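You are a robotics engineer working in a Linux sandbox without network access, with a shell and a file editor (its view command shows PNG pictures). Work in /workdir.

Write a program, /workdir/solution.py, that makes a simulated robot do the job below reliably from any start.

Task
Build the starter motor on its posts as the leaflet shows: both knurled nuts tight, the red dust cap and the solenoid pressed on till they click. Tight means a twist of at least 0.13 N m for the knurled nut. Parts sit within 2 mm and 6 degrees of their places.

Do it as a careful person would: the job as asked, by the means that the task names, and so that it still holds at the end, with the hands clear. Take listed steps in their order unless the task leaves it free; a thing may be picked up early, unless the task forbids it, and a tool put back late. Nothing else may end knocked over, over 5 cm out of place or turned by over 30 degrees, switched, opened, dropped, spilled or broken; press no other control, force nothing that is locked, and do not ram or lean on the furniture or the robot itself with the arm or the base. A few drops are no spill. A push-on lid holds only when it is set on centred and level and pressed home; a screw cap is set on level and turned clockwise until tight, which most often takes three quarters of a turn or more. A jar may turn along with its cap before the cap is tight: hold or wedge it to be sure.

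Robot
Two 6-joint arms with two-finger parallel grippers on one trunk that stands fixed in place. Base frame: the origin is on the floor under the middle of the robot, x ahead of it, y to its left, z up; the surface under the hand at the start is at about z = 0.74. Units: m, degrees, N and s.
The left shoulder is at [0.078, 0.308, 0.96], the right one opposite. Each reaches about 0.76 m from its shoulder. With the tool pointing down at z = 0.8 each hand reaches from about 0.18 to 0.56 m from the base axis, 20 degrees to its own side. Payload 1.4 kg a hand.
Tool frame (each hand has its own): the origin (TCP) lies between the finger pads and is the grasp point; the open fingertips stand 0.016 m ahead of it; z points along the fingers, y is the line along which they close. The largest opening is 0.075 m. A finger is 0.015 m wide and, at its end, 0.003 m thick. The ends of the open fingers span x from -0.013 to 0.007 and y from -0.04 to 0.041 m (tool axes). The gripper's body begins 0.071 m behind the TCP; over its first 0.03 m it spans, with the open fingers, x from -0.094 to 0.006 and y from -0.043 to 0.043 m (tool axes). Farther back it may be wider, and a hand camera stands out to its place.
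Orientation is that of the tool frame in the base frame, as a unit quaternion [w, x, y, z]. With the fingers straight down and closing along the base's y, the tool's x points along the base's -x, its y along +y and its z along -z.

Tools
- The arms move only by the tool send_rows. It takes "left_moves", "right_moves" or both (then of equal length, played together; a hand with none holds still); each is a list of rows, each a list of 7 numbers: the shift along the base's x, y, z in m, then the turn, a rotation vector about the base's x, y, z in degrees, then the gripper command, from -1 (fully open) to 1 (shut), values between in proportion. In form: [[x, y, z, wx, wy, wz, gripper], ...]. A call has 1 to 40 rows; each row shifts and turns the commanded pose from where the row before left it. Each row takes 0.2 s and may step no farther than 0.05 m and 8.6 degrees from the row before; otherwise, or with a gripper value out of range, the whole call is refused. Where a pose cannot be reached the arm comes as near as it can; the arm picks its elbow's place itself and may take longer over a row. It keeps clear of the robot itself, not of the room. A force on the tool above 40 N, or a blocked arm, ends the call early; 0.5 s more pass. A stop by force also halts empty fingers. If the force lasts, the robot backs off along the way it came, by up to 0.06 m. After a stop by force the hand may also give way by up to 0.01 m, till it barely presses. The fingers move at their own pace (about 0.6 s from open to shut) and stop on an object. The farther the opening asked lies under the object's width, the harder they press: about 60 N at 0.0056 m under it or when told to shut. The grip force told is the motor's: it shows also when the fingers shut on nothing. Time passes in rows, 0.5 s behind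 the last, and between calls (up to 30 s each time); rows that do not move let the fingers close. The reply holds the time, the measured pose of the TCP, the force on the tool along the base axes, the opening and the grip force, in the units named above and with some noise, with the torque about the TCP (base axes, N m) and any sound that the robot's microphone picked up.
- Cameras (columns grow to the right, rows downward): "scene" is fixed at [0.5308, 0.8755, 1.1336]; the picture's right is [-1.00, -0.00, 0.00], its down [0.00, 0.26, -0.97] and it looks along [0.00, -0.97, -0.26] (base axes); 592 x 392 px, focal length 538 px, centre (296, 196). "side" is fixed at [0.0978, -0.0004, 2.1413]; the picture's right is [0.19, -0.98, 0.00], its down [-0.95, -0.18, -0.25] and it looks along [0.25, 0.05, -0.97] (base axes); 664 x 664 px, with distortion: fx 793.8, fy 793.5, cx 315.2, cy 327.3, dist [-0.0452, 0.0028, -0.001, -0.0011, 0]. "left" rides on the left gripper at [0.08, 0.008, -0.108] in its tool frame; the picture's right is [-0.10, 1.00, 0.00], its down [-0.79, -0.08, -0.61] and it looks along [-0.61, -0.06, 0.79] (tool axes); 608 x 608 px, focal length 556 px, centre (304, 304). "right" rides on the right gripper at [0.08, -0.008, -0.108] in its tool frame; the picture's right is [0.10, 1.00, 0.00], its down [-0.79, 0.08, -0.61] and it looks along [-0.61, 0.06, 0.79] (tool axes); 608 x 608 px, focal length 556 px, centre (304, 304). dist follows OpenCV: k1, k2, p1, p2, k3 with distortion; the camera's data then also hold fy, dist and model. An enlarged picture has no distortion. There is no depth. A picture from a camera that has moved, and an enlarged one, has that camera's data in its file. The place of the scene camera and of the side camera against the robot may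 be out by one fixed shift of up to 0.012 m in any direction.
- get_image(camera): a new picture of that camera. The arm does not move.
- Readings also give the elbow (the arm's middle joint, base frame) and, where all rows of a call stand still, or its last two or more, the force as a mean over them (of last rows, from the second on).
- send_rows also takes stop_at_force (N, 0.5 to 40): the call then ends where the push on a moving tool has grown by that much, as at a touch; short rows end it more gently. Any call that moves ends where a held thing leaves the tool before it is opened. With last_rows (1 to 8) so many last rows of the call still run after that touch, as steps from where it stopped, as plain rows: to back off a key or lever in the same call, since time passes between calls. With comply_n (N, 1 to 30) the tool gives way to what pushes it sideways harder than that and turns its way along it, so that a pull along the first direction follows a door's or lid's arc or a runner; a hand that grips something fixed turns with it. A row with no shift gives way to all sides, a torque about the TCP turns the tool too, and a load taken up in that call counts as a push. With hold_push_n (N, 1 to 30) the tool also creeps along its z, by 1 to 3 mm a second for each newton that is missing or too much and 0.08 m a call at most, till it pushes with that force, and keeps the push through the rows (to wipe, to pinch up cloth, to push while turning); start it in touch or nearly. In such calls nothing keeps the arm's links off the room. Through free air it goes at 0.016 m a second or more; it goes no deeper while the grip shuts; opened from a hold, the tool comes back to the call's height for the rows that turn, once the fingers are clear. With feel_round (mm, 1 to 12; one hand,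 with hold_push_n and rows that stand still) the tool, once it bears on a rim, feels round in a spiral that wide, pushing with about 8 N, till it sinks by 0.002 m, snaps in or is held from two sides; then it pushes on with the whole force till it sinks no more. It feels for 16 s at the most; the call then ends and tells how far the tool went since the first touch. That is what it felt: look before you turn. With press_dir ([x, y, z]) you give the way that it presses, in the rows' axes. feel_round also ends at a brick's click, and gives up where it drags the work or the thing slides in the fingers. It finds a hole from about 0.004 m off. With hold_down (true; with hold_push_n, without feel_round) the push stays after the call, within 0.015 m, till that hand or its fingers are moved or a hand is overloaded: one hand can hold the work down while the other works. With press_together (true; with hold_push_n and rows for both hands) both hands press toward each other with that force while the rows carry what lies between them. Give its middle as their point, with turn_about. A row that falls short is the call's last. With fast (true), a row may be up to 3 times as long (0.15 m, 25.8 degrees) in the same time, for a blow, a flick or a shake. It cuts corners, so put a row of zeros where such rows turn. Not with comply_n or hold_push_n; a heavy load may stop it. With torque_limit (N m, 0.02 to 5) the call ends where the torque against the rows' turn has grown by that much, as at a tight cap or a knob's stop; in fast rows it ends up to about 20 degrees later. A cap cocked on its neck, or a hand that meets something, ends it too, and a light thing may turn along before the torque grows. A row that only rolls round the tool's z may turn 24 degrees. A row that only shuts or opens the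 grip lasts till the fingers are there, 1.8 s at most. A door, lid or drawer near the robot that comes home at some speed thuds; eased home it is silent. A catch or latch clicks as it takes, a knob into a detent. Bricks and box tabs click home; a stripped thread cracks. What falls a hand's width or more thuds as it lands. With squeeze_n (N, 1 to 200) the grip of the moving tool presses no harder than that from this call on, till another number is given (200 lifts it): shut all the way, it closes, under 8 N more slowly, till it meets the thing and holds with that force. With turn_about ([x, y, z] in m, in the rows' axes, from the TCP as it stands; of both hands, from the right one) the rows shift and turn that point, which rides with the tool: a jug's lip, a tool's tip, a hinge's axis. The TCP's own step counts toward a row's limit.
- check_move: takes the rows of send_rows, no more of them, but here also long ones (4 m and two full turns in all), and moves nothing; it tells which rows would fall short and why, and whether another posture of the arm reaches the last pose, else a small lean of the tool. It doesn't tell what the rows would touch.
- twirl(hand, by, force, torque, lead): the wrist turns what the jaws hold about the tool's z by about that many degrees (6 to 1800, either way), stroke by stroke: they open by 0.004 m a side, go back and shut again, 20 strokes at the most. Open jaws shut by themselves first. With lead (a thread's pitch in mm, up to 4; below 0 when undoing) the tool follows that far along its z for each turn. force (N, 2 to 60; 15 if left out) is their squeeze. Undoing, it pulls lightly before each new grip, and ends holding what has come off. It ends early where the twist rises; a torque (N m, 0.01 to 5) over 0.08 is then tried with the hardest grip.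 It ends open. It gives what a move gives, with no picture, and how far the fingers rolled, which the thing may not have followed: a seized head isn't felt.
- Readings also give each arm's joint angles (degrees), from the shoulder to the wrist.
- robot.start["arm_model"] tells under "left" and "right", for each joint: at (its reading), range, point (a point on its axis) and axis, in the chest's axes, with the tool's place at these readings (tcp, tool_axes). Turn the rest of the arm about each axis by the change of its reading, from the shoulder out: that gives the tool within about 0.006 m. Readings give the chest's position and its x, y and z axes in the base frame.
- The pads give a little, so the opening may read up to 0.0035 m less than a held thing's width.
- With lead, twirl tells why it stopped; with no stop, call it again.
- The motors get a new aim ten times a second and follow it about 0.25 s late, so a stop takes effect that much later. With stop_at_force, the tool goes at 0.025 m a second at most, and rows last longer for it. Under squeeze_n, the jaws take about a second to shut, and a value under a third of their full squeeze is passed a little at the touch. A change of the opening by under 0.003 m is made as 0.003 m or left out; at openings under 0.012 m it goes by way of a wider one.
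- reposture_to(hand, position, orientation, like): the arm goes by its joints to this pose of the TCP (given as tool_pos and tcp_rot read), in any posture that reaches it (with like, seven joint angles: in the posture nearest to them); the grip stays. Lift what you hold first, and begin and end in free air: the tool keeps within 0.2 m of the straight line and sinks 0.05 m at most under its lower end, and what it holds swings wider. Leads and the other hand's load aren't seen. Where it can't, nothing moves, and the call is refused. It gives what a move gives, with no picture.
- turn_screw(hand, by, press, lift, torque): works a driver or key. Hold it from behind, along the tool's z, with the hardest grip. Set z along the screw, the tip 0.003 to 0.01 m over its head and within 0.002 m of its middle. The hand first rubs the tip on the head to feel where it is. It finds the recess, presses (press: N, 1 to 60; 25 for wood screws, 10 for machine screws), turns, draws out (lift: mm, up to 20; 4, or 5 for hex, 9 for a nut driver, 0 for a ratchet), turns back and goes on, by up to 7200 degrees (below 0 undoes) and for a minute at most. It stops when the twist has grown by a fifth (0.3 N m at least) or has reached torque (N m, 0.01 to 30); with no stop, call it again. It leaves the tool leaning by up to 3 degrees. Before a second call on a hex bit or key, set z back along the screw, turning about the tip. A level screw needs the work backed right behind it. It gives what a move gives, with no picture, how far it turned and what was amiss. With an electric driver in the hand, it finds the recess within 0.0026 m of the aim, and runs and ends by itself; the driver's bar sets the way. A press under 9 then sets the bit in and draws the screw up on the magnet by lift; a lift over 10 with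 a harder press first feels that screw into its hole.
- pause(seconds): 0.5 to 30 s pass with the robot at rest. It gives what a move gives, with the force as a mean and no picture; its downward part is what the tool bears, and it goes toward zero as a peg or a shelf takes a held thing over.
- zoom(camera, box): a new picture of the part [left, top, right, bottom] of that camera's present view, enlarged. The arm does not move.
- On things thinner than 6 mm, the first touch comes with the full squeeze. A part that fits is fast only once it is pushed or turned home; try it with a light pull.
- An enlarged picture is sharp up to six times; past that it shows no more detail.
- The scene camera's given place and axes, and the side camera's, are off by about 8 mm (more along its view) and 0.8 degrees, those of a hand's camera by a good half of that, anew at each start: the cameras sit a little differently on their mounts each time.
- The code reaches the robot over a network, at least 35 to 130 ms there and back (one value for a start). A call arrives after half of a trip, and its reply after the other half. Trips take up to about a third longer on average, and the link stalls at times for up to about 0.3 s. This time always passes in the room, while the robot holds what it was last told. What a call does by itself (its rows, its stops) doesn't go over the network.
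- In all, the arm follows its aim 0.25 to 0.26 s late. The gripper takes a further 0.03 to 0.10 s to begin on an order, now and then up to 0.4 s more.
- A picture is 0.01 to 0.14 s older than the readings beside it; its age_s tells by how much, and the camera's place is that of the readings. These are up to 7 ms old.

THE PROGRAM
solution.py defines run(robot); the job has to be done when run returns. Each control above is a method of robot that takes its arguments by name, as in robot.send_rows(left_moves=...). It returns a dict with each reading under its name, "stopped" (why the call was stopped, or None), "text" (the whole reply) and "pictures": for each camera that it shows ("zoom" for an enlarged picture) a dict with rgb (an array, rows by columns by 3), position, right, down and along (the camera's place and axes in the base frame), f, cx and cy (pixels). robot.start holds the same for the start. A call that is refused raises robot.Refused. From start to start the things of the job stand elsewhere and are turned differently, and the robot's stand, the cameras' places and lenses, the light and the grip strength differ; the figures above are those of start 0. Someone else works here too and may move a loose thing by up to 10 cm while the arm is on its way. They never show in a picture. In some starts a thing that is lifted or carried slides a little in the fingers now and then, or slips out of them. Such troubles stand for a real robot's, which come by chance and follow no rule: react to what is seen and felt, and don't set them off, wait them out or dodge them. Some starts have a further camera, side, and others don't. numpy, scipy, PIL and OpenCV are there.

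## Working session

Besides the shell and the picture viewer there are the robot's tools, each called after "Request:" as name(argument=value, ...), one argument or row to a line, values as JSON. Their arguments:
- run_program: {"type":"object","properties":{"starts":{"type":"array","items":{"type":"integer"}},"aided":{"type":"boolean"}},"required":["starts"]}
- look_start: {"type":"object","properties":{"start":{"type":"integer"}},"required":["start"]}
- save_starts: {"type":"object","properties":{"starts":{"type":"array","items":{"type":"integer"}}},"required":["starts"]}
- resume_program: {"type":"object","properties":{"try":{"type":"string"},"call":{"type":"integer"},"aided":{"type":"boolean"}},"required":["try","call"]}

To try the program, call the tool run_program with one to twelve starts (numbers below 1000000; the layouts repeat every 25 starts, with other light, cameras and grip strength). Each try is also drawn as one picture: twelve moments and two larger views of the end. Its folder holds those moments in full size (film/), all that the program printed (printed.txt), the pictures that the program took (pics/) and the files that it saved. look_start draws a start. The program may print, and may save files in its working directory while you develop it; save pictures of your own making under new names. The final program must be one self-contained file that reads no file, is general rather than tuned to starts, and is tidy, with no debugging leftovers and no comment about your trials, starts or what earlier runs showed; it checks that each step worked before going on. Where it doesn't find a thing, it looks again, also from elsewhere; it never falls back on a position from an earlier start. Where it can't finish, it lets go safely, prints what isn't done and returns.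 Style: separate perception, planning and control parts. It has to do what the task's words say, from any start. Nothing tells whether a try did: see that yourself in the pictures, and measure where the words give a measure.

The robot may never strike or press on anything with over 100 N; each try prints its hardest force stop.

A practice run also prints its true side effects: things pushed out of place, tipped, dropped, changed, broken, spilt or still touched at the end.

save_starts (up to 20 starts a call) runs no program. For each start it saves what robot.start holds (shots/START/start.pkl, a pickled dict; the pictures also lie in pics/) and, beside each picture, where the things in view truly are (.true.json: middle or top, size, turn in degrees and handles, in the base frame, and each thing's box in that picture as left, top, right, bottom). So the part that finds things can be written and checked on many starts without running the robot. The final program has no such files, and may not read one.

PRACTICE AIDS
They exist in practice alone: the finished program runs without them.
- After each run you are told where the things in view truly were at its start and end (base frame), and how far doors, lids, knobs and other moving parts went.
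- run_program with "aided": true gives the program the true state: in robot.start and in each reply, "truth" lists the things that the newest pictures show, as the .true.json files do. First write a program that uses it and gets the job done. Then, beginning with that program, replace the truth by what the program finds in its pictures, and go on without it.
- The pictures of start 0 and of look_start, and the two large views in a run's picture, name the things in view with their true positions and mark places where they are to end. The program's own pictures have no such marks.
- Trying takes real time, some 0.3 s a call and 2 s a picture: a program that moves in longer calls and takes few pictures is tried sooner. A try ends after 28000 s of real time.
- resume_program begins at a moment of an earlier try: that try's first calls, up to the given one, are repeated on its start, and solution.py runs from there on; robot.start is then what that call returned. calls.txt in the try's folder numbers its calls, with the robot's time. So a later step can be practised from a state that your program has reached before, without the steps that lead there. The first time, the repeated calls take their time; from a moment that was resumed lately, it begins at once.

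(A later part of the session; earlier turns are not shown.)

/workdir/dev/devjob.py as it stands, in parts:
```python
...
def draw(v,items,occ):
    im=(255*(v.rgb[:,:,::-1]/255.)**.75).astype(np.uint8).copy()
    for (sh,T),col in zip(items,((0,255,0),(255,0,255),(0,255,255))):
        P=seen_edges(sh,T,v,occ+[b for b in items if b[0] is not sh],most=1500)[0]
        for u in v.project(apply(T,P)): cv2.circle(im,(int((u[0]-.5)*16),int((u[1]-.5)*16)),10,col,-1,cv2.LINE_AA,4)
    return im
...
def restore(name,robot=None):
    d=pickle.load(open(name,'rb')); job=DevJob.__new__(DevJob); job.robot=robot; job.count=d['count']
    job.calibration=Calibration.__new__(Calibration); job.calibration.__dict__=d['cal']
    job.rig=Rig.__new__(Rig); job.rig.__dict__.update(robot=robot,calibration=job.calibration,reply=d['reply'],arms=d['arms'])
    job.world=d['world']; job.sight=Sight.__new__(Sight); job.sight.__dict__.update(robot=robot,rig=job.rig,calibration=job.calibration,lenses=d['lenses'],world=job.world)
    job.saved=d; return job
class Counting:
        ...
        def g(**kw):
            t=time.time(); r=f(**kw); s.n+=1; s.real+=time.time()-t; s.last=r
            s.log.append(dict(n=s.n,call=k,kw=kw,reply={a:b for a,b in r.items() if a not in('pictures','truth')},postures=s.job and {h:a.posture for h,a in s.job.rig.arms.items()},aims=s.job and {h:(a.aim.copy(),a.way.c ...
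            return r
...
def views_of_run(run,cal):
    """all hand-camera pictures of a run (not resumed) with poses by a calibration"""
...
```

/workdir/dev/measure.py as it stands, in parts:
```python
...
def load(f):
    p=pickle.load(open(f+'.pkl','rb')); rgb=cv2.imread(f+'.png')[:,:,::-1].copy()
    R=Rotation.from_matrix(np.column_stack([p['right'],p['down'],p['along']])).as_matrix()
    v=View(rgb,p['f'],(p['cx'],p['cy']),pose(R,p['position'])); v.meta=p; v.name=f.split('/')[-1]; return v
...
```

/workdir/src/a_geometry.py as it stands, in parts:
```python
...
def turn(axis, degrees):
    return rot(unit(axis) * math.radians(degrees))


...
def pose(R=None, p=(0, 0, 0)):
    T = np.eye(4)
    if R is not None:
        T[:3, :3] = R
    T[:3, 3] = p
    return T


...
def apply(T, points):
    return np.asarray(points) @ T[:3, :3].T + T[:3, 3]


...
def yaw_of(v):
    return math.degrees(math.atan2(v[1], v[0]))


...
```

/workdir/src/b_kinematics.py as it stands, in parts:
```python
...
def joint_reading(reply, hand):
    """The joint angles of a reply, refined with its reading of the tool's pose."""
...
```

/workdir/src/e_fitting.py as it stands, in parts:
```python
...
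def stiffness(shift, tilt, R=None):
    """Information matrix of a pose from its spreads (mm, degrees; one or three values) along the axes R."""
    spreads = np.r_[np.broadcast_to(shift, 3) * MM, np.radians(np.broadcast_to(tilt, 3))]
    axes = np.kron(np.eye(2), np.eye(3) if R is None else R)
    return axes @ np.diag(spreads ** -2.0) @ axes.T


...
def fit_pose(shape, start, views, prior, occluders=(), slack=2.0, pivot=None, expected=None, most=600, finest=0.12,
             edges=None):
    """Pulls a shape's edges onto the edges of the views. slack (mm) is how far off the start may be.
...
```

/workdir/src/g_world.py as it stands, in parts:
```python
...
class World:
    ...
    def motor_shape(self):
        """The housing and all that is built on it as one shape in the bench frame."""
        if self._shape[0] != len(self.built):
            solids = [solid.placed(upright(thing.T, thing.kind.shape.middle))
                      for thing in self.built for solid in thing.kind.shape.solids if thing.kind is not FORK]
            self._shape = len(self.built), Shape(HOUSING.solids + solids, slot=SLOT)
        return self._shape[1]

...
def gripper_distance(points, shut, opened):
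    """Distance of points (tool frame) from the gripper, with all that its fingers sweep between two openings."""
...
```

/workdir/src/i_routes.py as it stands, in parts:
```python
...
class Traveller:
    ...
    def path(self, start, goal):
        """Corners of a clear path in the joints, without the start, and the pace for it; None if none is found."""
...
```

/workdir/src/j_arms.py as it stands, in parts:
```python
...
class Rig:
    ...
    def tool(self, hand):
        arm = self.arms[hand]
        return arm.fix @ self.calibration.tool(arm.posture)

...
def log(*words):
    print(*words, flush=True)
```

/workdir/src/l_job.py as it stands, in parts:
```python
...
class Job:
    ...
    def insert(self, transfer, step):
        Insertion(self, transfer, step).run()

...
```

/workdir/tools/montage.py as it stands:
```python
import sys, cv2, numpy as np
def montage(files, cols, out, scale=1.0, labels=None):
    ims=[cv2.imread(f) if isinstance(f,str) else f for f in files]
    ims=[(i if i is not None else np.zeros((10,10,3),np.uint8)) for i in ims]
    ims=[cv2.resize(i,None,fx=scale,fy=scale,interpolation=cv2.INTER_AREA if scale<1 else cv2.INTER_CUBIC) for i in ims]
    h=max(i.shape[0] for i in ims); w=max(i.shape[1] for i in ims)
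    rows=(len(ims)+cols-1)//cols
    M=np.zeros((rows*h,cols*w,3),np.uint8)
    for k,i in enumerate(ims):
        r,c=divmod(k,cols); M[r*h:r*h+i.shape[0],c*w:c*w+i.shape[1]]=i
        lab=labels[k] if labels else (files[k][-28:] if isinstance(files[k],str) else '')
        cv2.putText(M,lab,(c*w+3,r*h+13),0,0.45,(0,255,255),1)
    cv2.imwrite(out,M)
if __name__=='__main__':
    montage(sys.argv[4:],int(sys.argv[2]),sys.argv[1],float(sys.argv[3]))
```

```bash
cd /workdir; cat > tools/last.sh <<'E'
#!/bin/bash
d=$(ls -d /workdir/runs/* | sort | tail -${2:-1} | head -1); echo $d; sed -n '/^STEP/,$p' $d/notes.txt | sed 's/  */ /g; s/\[ /[/g; s/np.float64//g' | cut -c1-${1:-190}
E
chmod +x tools/last.sh; tools/last.sh
```

```text
/workdir/runs/022_start12
STEP 0 call 14 real 20 in calls 16
== pinion drive right cost 3.1 tilt 60 lift 0.013000000000000001 direct t 24.2
 1 32.1 locate score [0.73] n [371] moved [0.32 2.39 0.04 -0.09 0.4 -0.01]
 2 40.5 at grip miss [-0.04 -0.6 -0.18 -0.03 0.7 0.85]
 3 41.9 shut width 0.0212 miss [-0.57 -1.86 -1.74 -0.26 1. 0.82]
 4 43.0 lifted miss [0.37 0.65 5.18 0.17 -0.26 0.1 ] grams (194, (0.82))
 5 44.8 out grams (221, (0.82))
 6 57.5 above grams (194, (0.97))
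 7 61.8 load score [0.76 0.86] n [199 186] anchors [0.77 0.79] moved [-0.11 -1.74 1.75 0.48 -0.73 0.17] sd [0.22 0.22 0.12 0.34 0.33 1.64]
 8 61.8 miss miss [1.98 3.88 -6.02 0.01 0.09 -0.42] foot [-1.22 -3.32 49.02]
 9 65.8 settled done True foot [0.64 0.51 42.42]
 10 65.8 load score [0.76 0.86] n [139 163] anchors [0.78 0.81] moved [-0.13 -0.32 -0.1 -0.42 0.3 -0.03] sd [0.24 0.23 0.13 0.36 0.36 0.82]
 11 65.8 miss miss [-0.1 0.65 0.88 -0.06 -0.37 -1.09] foot [0.9 -0.12 42.12]
 12 67.2 swing foot [-0.59 -1.03 37.71] strain [0.06 0.18 0.05 -0.13 0.03 -0.02]
 13 68.1 swing foot [-0.46 -0.81 37.81] strain [0.05 0.29 0.04 -0.04 0.03 -0.04]
 14 69.1 swing foot [-0.67 -0.65 36.44] strain [0.02 0.19 0.03 0.15 0.03 -0.04]
 15 70.5 down foot [-0.69 0.92 26.25] strain [-0.09 0.39 0.27 -0.76 0.03 -0.2 ]
 16 71.5 down foot [-0.24 0.44 26.16] strain [-0.04 0.4 0.2 -0.66 0. -0.15]
 17 72.4 down foot [-0.26 0.5 26.02] strain [-0.04 0.36 0.22 -0.64 0.01 -0.22]
 18 77.2 wiggle foot [-1.22 -0.43 23.53] strain [-0.01 -0.24 0.42 -0.75 -0.09 -0.31]
 19 77.2 load score [0. 0.79] n [0 119] anchors [0.77 0.75] moved [0.1 0.09 -0.06 -0.12 -0.06 0.03] sd [0.58 0.44 0.26 0.66 0.61 0.84]
 20 80.7 after score [0. 0.84] n [0 134] moved [0.1 -0.11 0.31 0.18 -0.23 0. ]
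STEP 1 call 49 real 111 in calls 99
== shift fork left cost 2.1 tilt 30 lift 0.0 stage t 80.7
 21 99.7 locate score [0.73] n [171] moved [-2.71 -1.34 -0.46 -0.39 0.1 1.04]
 22 102.3 at grip miss [-0.12 0.1 0.87 -0.25 -0.21 -0.16]
 23 103.7 shut width 0.011 miss [0.4 0.11 4.92 -0.34 -0.4 -0.15]
 24 104.7 lifted miss [1.34 -0.55 5.02 -0.28 -0.73 -0.02] grams (110, (1.44))
 25 105.9 out grams (81, (1.43))
== shift fork left cost 2.8 tilt -0 lift 0.008 direct t 115.3
 26 125.9 locate score [0.82] n [203] moved [-3.12 0.54 -0.25 0.12 0.07 -0.2 ]
 27 132.5 at grip miss [0.51 -0.25 1.07 0.2 0.41 0.38]
 28 134.5 shut width 0.0108 miss [0.7 -0.49 0.98 0.14 0.37 0.35]
 29 135.5 lifted miss [0.07 -0.07 1.28 -0.33 -0.23 0.11] grams (41, (2.22))
 30 136.6 out grams (-27, (2.2))
 31 139.6 above grams (-13, (2.13))
 32 147.1 load score [0.82 0.78] n [166 166] anchors [0.8 0.77] moved [0.04 0.58 1.33 0.17 -0.11 -0.24] sd [0.15 0.12 0.14 0.24 0.39 0.25]
 33 147.1 miss miss [0.33 -3.2 -5.67 -0.48 -0.19 0.14] foot [-2.53 0.46 67.37]
 34 152.6 settled done False foot [0.11 0.39 60.13]
 35 152.6 load score [0.81 0.71] n [166 161] anchors [0.76 0.77] moved [0.02 -0.01 0.08 -0.22 -0.13 -0.09] sd [0.14 0.12 0.14 0.25 0.34 0.25]
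 36 152.6 miss miss [-0.33 -0.98 1.69 0.92 -0.43 -0.38] foot [-0.3 1.09 60.01]
 37 157.9 settled done True foot [0.61 0.66 60.47]
 38 157.9 load score [0.83 0.73] n [166 168] anchors [0.75 0.78] moved [0.01 -0.01 0.03 -0.15 0.04 0.03] sd [0.14 0.12 0.14 0.26 0.36 0.25]
 39 157.9 miss miss [-0.12 0.2 0.09 1.58 -0.33 -0.6 ] foot [0.87 0.88 61.61]
 40 159.2 swing foot [-0.67 -0.79 54.14] strain [0.18 -0.24 0.29 -0.41 -0.28 -0.19]
 41 159.2 load score [0.8 0.84] n [164 84] anchors [0.75 0.8 ] moved [0.03 0.01 -0.02 0.24 -0.17 -0.04] sd [0.14 0.14 0.16 0.29 0.36 0.27]
 42 159.2 miss miss [1.58 -1.09 1.77 0.77 -0.83 -0.75] foot [-0.39 -0.77 54.23]
 43 164.5 settled done True foot [0.39 0.77 56.4 ]
 44 164.5 load score [0.82 0.74] n [166 108] anchors [0.75 0.79] moved [-0.04 0.02 -0.01 -0.09 0.08 -0.11] sd [0.14 0.14 0.14 0.26 0.36 0.24]
 45 164.5 miss miss [0.46 -0.31 0.52 1.05 -0.75 -0.35] foot [0.4 0.35 55.48]
 46 170.1 settled done True foot [0.66 0.8 55.27]
 47 170.1 load score [0.82 0.75] n [165 110] anchors [0.77 0.8 ] moved [-0.01 -0.01 0.02 -0.04 0.06 -0.04] sd [0.14 0.14 0.15 0.26 0.36 0.24]
 48 170.1 miss miss [0.26 0.2 0.4 1.23 -0.86 -0.29] foot [0.92 0.54 55.6 ]
 49 171.5 swing foot [0.91 0.95 53.96] strain [0.21 -0.1 0.56 -0.29 0.02 0.03]
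 50 171.5 load score [0.8 0.79] n [163 86] anchors [0.77 0.78] moved [0.06 -0.01 -0.01 0.08 -0.14 0.16] sd [0.14 0.14 0.15 0.28 0.38 0.27]
 51 174.1 after score [0.79 0.77] n [179 23] moved [0.33 -0.83 0.94 0.6 0.04 -0.08]
STEP 2 call 117 real 236 in calls 203
== ring gear right cost 2.1 tilt 60 lift 0.003 direct t 174.1
 52 185.0 locate score [0.58] n [346] moved [-3.74 3.86 1.51 -0.66 0.92 -0.17]
 53 188.9 at grip miss [0.56 -0.02 -0.58 0.09 -0.31 -0.22]
 54 190.4 shut width 0.0511 miss [-0.27 -0.77 -1.71 0.15 -0.07 -0.04]
 55 191.4 lifted miss [-0.76 0.68 2.66 0.02 -0.03 0.38] grams (47, (0.85))
 56 192.6 out grams (64, (0.85))
 57 195.2 above grams (71, (0.86))
 58 201.1 load score [0.65 0.63] n [159 270] anchors [0.76 0.77] moved [-0.35 -0.17 0.97 0.28 -1.19 0.15] sd [0.18 0.21 0.13 0.27 0.3 1.65]
 59 201.1 miss miss [1.21 3.38 -4.45 0.16 1.05 -0.39] foot [-0.65 -2.7 70.45]
 60 204.7 settled done True foot [0.62 1.39 66.87]
 61 204.7 load score [0.62 0.62] n [143 270] anchors [0.69 0.74] moved [-0.01 -0.03 0.12 -0. -0.49 0.07] sd [0.18 0.2 0.14 0.3 0.31 0.83]
 62 204.7 miss miss [1.3 -1.05 -0.37 -2.01 1.02 0.24] foot [-0.69 1.74 66.37]
 63 207.2 settled done True foot [-0.04 1.03 66.54]
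 64 207.2 load score [0.6 0.62] n [146 270] anchors [0.69 0.69] moved [0.08 0.02 0.04 0.03 -0.11 0.01] sd [0.18 0.2 0.14 0.29 0.31 0.83]
 65 207.2 miss miss [0.66 -0.38 -0.5 -1.43 1.36 -0.14] foot [-0.07 1.06 66.5 ]
 66 208.6 swing foot [0.58 1.2 66.63] strain [-0.23 0.61 -0.02 0.28 0.09 -0.22]
 67 209.6 swing foot [1.01 1.98 66.45] strain [-0.25 0.86 0.12 0.41 0.19 0.1 ]
 68 214.5 wiggle foot [-5.1 0.15 64.49] strain [-0.32 0.25 -0.22 -0.88 -0. -0.37]
 69 215.7 load score [0.58 0.64] n [167 274] anchors [0.69 0.73] moved [0.04 -0.1 -0.12 -0.36 0.06 0.11] sd [0.16 0.19 0.14 0.31 0.31 1.65]
 70 215.7 miss miss [5.48 0.71 0.85 1.08 -0.34 -0.4 ] foot [-4.9 0.03 65.15]
 71 222.0 settled done False foot [-0.56 3.08 66.88]
 72 222.0 load score [0.48 0.62] n [167 262] anchors [0.47 0.57] moved [-0.35 -0.35 0.28 0.14 -0.78 0.1 ] sd [0.18 0.19 0.14 0.31 0.34 0.83]
 73 222.0 miss miss [1.13 -2.82 -0.46 0.09 2.04 1.43] foot [-0.52 3.52 66.46]
 74 227.8 settled done False foot [0.4 1.6 66.65]
 75 227.8 load score [0.46 0.61] n [163 262] anchors [0.61 0.58] moved [0.59 0.35 -0.1 -0.32 0.04 0.06] sd [0.18 0.18 0.14 0.31 0.34 0.83]
 76 227.8 miss miss [0.58 -1.26 -0.66 -0.3 2.03 3.1 ] foot [0.01 1.95 66.66]
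 77 233.1 settled done False foot [0.67 0.54 66.61]
 78 234.1 swing foot [0.97 0.66 66.58] strain [-0.68 0.65 -0.03 0.85 0.19 0.19]
 79 235.1 swing foot [1.15 1.83 66.67] strain [-0.95 0.83 0.27 0.83 -0.42 0.08]
 80 239.8 wiggle foot [-5.87 -0.39 63.61] strain [-0.39 0.25 -0.65 -0.33 0.1 -0.47]
 81 241.0 load score [0.59 0.63] n [159 270] anchors [0.67 0.74] moved [-0.39 -0.05 -0.13 0.37 0.75 -0.24] sd [0.17 0.19 0.14 0.32 0.31 1.66]
 82 241.0 miss miss [5.76 1.5 0.98 0.77 -0.93 -0.41] foot [-5.19 -0.76 65.02]
 83 246.9 settled done False foot [1.38 2.43 68.08]
 84 246.9 load score [0.64 0.5 ] n [152 263] anchors [0.55 0.5 ] moved [0.24 0.28 -0.01 0.34 0.38 -0.15] sd [0.19 0.19 0.15 0.32 0.33 0.83]
 85 246.9 miss miss [-0.93 -2.48 -0.1 -1.03 0.86 2.01] foot [1.55 3.14 66.1 ]
 86 252.6 settled done False foot [1.18 1.48 66.21]
 87 252.6 load score [0.66 0.48] n [144 270] anchors [0.59 0.54] moved [0.2 0.07 -0.03 -0.12 0.16 0.01] sd [0.19 0.21 0.15 0.32 0.33 0.83]
 88 252.6 miss miss [-0.74 -0.39 -0.35 0.35 0.55 0.6 ] foot [1.33 1.05 66.35]
 89 253.9 swing foot [1.64 2.21 66.31] strain [-0.46 0.53 0.09 0.84 0.57 -0.14]
 90 254.9 swing foot [2.29 3.78 66.44] strain [-0.53 0.72 0.12 1.45 0.59 0.04]
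 91 259.7 wiggle foot [-5.52 -1.14 60.82] strain [-0.39 -0.13 -0.63 -0.19 -0.18 -0.49]
 92 260.8 down foot [-2.23 4.99 62.15] strain [-0.5 0.62 -0.12 0.35 0.37 0.36]
 93 262.0 down foot [-2.09 4.85 61.99] strain [-0.53 0.57 -0.09 0.34 0.18 0.26]
 94 263.1 down foot [-2.14 5.1 62.01] strain [-0.53 0.56 -0.08 0.35 0.19 0.08]
 95 267.9 wiggle foot [-3.25 2.36 62.09] strain [-0.64 0.06 -0.26 0.37 -0.47 -0.05]
 96 269.1 down foot [-1.71 5.09 62.1 ] strain [-0.44 0.54 -0.84 1.45 0.38 0.2 ]
 97 273.9 wiggle foot [-4.46 2.78 61.03] strain [-0.57 0.04 -0.18 -0.03 -0.02 -0.42]
 98 273.9 load score [0.61 0.51] n [117 223] anchors [0.41 0.57] moved [0.17 -0.01 -0.4 -0.7 0.26 0.17] sd [0.24 0.3 0.25 0.38 0.41 0.83]
 99 277.9 after score [0. 0.67] n [0 389] moved [0.29 -0.09 -0.2 -0.06 -0.03 0.04]
STEP 3 call 200 real 536 in calls 495
== planet carrier left cost 2.9 tilt 60 lift 0.026000000000000002 direct t 277.9
100 310.2 locate score [0.42] n [366] moved [-4.2 1.26 -0.11 -1.3 -0.75 0.38]
101 314.1 at grip miss [0.22 -0.02 0.28 0.59 0.23 0.16]
102 315.4 shut width 0.0368 miss [-0.78 1.07 -0.52 0.93 0.57 0.15]
103 317.2 lifted miss [1.38 -1.51 5.02 -0.45 -0.4 -0. ] grams (61, (0.84))
104 318.4 out grams (67, (0.84))
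105 320.2 above grams (-24, (0.89))
106 325.1 load score [0.51 0.52] n [262 216] anchors [0.83 0.7 ] moved [0.61 0.21 -0.87 0.35 1.51 -0.42] sd [0.19 0.24 0.14 0.25 0.21 1.06]
107 325.1 miss miss [2.37 -4.34 -2.95 -1.42 -1.87 -0.08] foot [-1.51 3.63 63.15]
108 330.7 settled done True foot [0.7 -1.18 60.73]
109 330.7 load score [0.57 0.56] n [234 194] anchors [0.8 0.71] moved [-0.11 -0.37 -0.08 -0.44 0.1 0.03] sd [0.19 0.22 0.13 0.23 0.2 0.69]
110 330.7 miss miss [-0.17 0.44 -0.39 0.24 -1.06 0.13] foot [0.98 -1.17 60.59]
111 332.1 swing foot [-0.87 0.68 53.89] strain [-0.14 -0.08 -0.18 0.01 0.04 0.12]
112 334.0 down foot [-0.85 0.02 26.56] strain [0.06 0.25 0.33 -1.09 0.2 -0.22]
113 334.0 load score [0.51 0.48] n [197 162] anchors [0.75 0.71] moved [0.27 0.77 0.19 0.77 -0.07 -0.42] sd [0.34 0.42 0.14 0.36 0.32 0.76]
114 337.5 after score [0. 0.33] n [0 148] moved [-0.08 0.18 -0.81 0.44 0.3 -3.93]
STEP 4 call 229 real 614 in calls 547
```

```bash
cd /workdir; python tools/montage.py scratch/m.jpg 1 1 runs/022_start12/n/{051_after,064_load,114_after}.jpg
```

```text
(no output)
```

View /workdir/scratch/m.jpg

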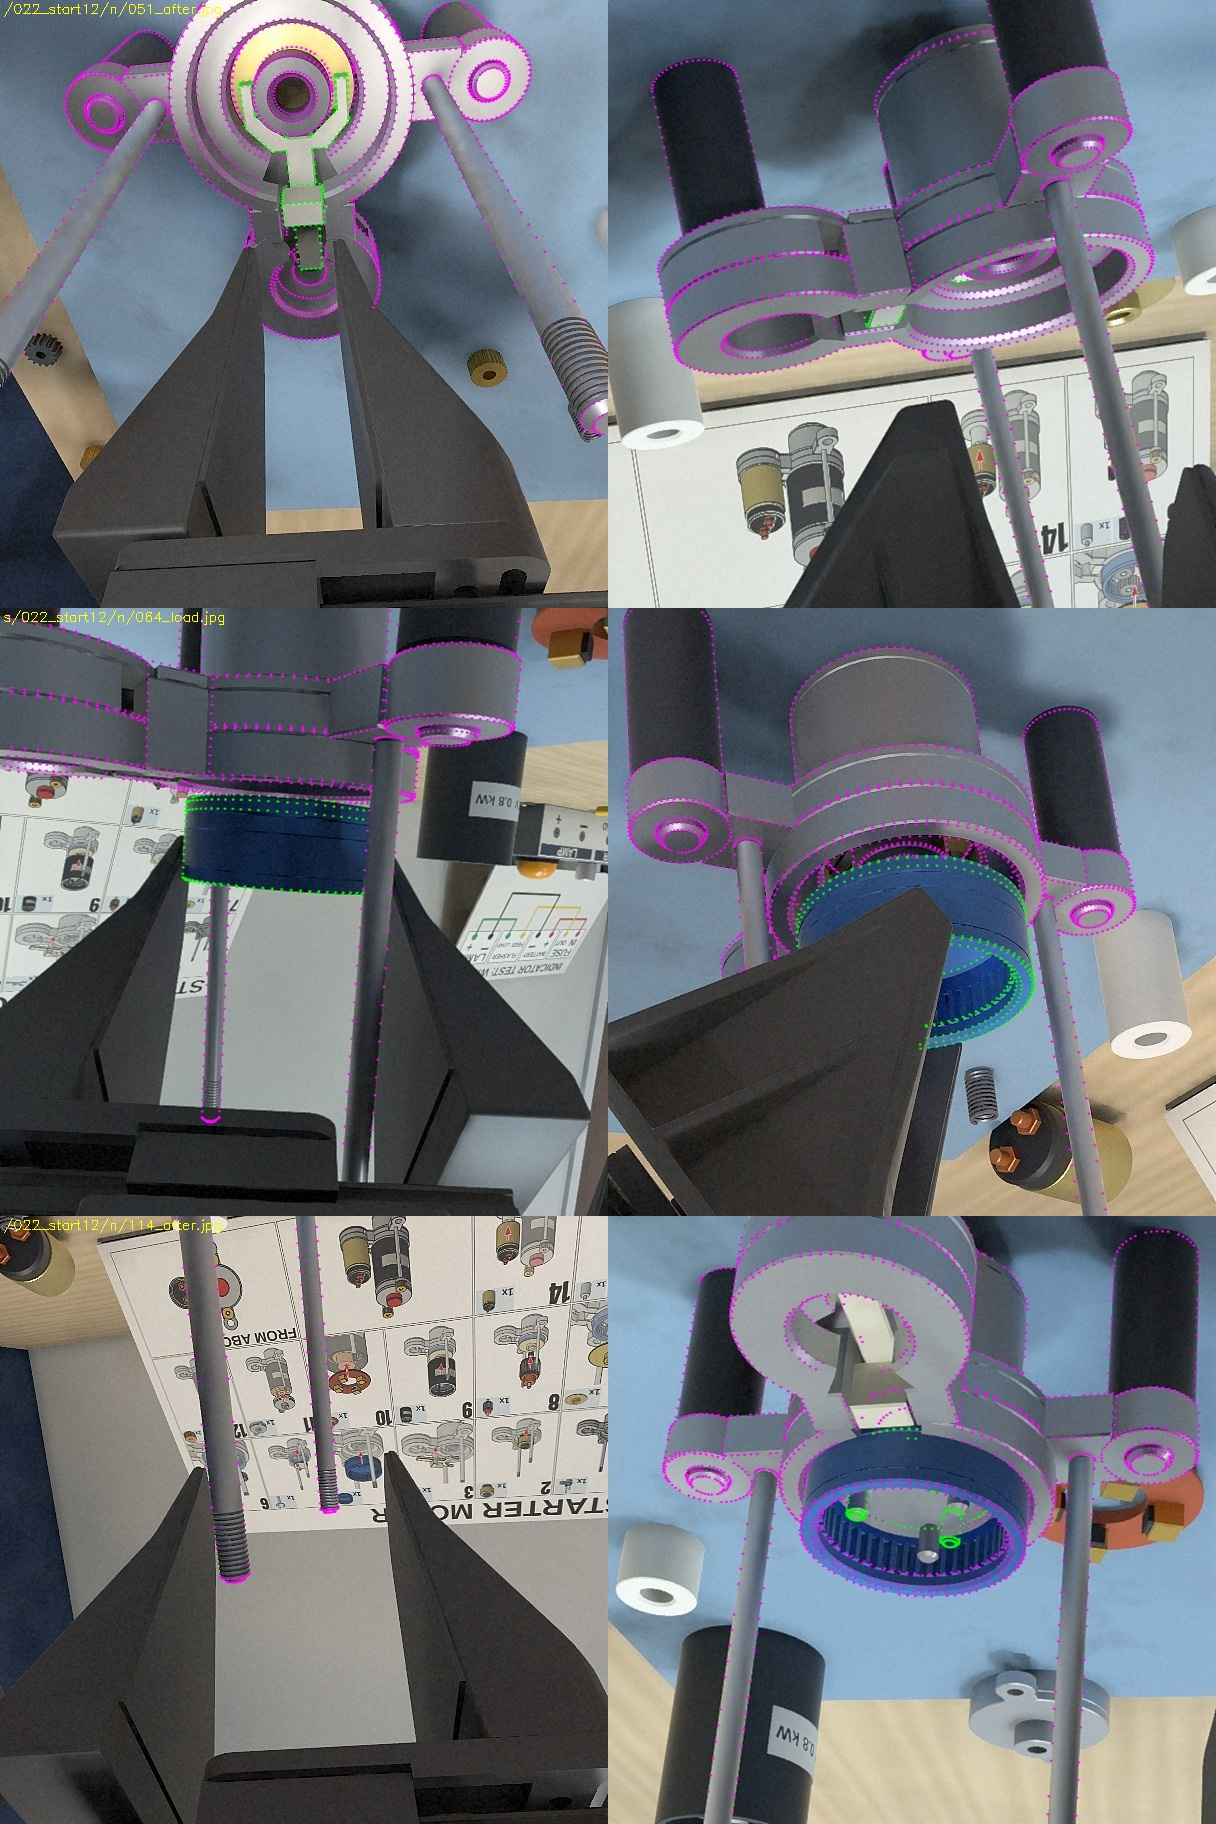

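```bash
cd /workdir; cat > scratch/d4.py <<'E'
import sys,os; sys.path.insert(0,'/workdir/dev'); os.chdir('/workdir/scratch')
from devjob import *
job=restore('/workdir/runs/022_start12/s4.pkl'); V=views_of_run('022_start12',job.calibration); w=job.world; B=w.bench
v=V[-1]; w.built=w.built[:3]; w._shape=(-1,None); M=w.motor_shape(); f=fit_pose(M,B,[v],stiffness(4,1),slack=2,most=1500); B2=f.T; print(f.score)
res=[]
for yaw in range(0,120,10):
  for up in (0,3):
    T=B2@pose(turn(EZ,yaw),(0,0,(1+up)*MM)); g=fit_pose(CARRIER.shape,T,[v],stiffness((.4,.4,2),(.3,.3,8)),[(M,B2)],1.5); L=inv(B2)@g.T; res.append((round(g.score,2),g.count,L[:3,3]*1e3,round(yaw_of(L[:3,0]),1),g.T))
res.sort(key=lambda r:-r[0]); [print(r[:4]) for r in res[:4]]
im=draw(v,[(CARRIER.shape,res[0][4]),(M,B2)],[]); cv2.imwrite('m.jpg',np.hstack([cv2.resize(x[170:410,170:450],None,fx=3,fy=3,interpolation=cv2.INTER_CUBIC) for x in (im,v.rgb[:,:,::-1])]))
# ring block
L=pickle.load(open('/workdir/runs/022_start12/log.pkl','rb')); j2=restore('/workdir/runs/022_start12/s2.pkl')
for e in L:
    if e['call']=='send_rows' and e['n'] in(126,130,133,136,137,138,139,141,150,160,186,190):
        p=Posture('right',joint_reading(e['reply'],'right'),0); T=job.calibration.tool(p); wd=e['reply']['right_width']
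        studs=np.array([apply(B,[k*.038,0,z]) for k in(-1,1) for z in np.arange(.06,.171,.002)]); d=gripper_distance(apply(inv(T),studs),wd,wd)-.003; k=d.argmin()
        print(e['n'],e['reply']['t'],apply(inv(B),T[:3,3])*1e3,'gap',round(d[k]*1e3,1),apply(inv(T),studs[k])*1e3,'top',apply(inv(T),studs[55])*1e3,round(d[55]*1e3,1),e['reply']['right_wrist_force'])
E
python scratch/d4.py
```

```text
0.6993804111599312
(np.float64(0.63), np.float64(202.0), array([ 0.06, -0.04,  2.9 ]), 91.1)
(np.float64(0.63), np.float64(202.0), array([ 0.05, -0.1 ,  2.97]), 91.1)
(np.float64(0.63), np.float64(202.0), array([ 0.05, -0.08,  2.98]), 91.6)
(np.float64(0.42), np.float64(201.0), array([-0.17,  0.13,  2.61]), 98.5)
126 192.6 [-102.57  254.21   63.59] gap 178.7 [  34.12 -219.27 -147.32] top [ -17.08 -218.93 -178.58] 186.6 [1.8, 3.5, -3.5]
133 203.7 [-8.2  -2.1  91.87] gap 5.1 [-54.84  17.5  -60.69] top [-54.84  17.5  -60.69] 5.1 [-2.1, -2.6, 0.7]
137 206.3 [-7.51 -3.22 91.79] gap 4.7 [  7.15  17.86 -24.68] top [-55.    17.56 -61.03] 5.0 [-2.5, -3.0, 1.3]
138 207.2 [-7.33 -3.4  91.79] gap 4.5 [  7.18  18.09 -24.74] top [-54.96  17.78 -61.09] 4.8 [-3.1, -3.2, 1.7]
141 208.6 [-6.76 -3.25 91.89] gap 4.4 [  7.49  18.18 -25.25] top [-54.76  17.8  -61.42] 4.7 [-3.5, -2.6, 3.0]
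150 220.8 [-6.66 -0.99 92.38] gap 3.7 [-52.93  14.2  -63.28] top [-52.93  14.2  -63.28] 3.7 [-5.4, -2.5, 3.7]
186 253.9 [-3.62 -2.77 93.51] gap 2.2 [-50.65  16.7  -64.78] top [-50.65  16.7  -64.78] 2.2 [-6.9, -2.3, 5.8]
190 262.0 [-7.17 -0.68 89.09] gap 2.3 [-55.65  14.54 -64.73] top [-55.65  14.54 -64.73] 2.3 [-9.0, -3.9, 5.7]
```

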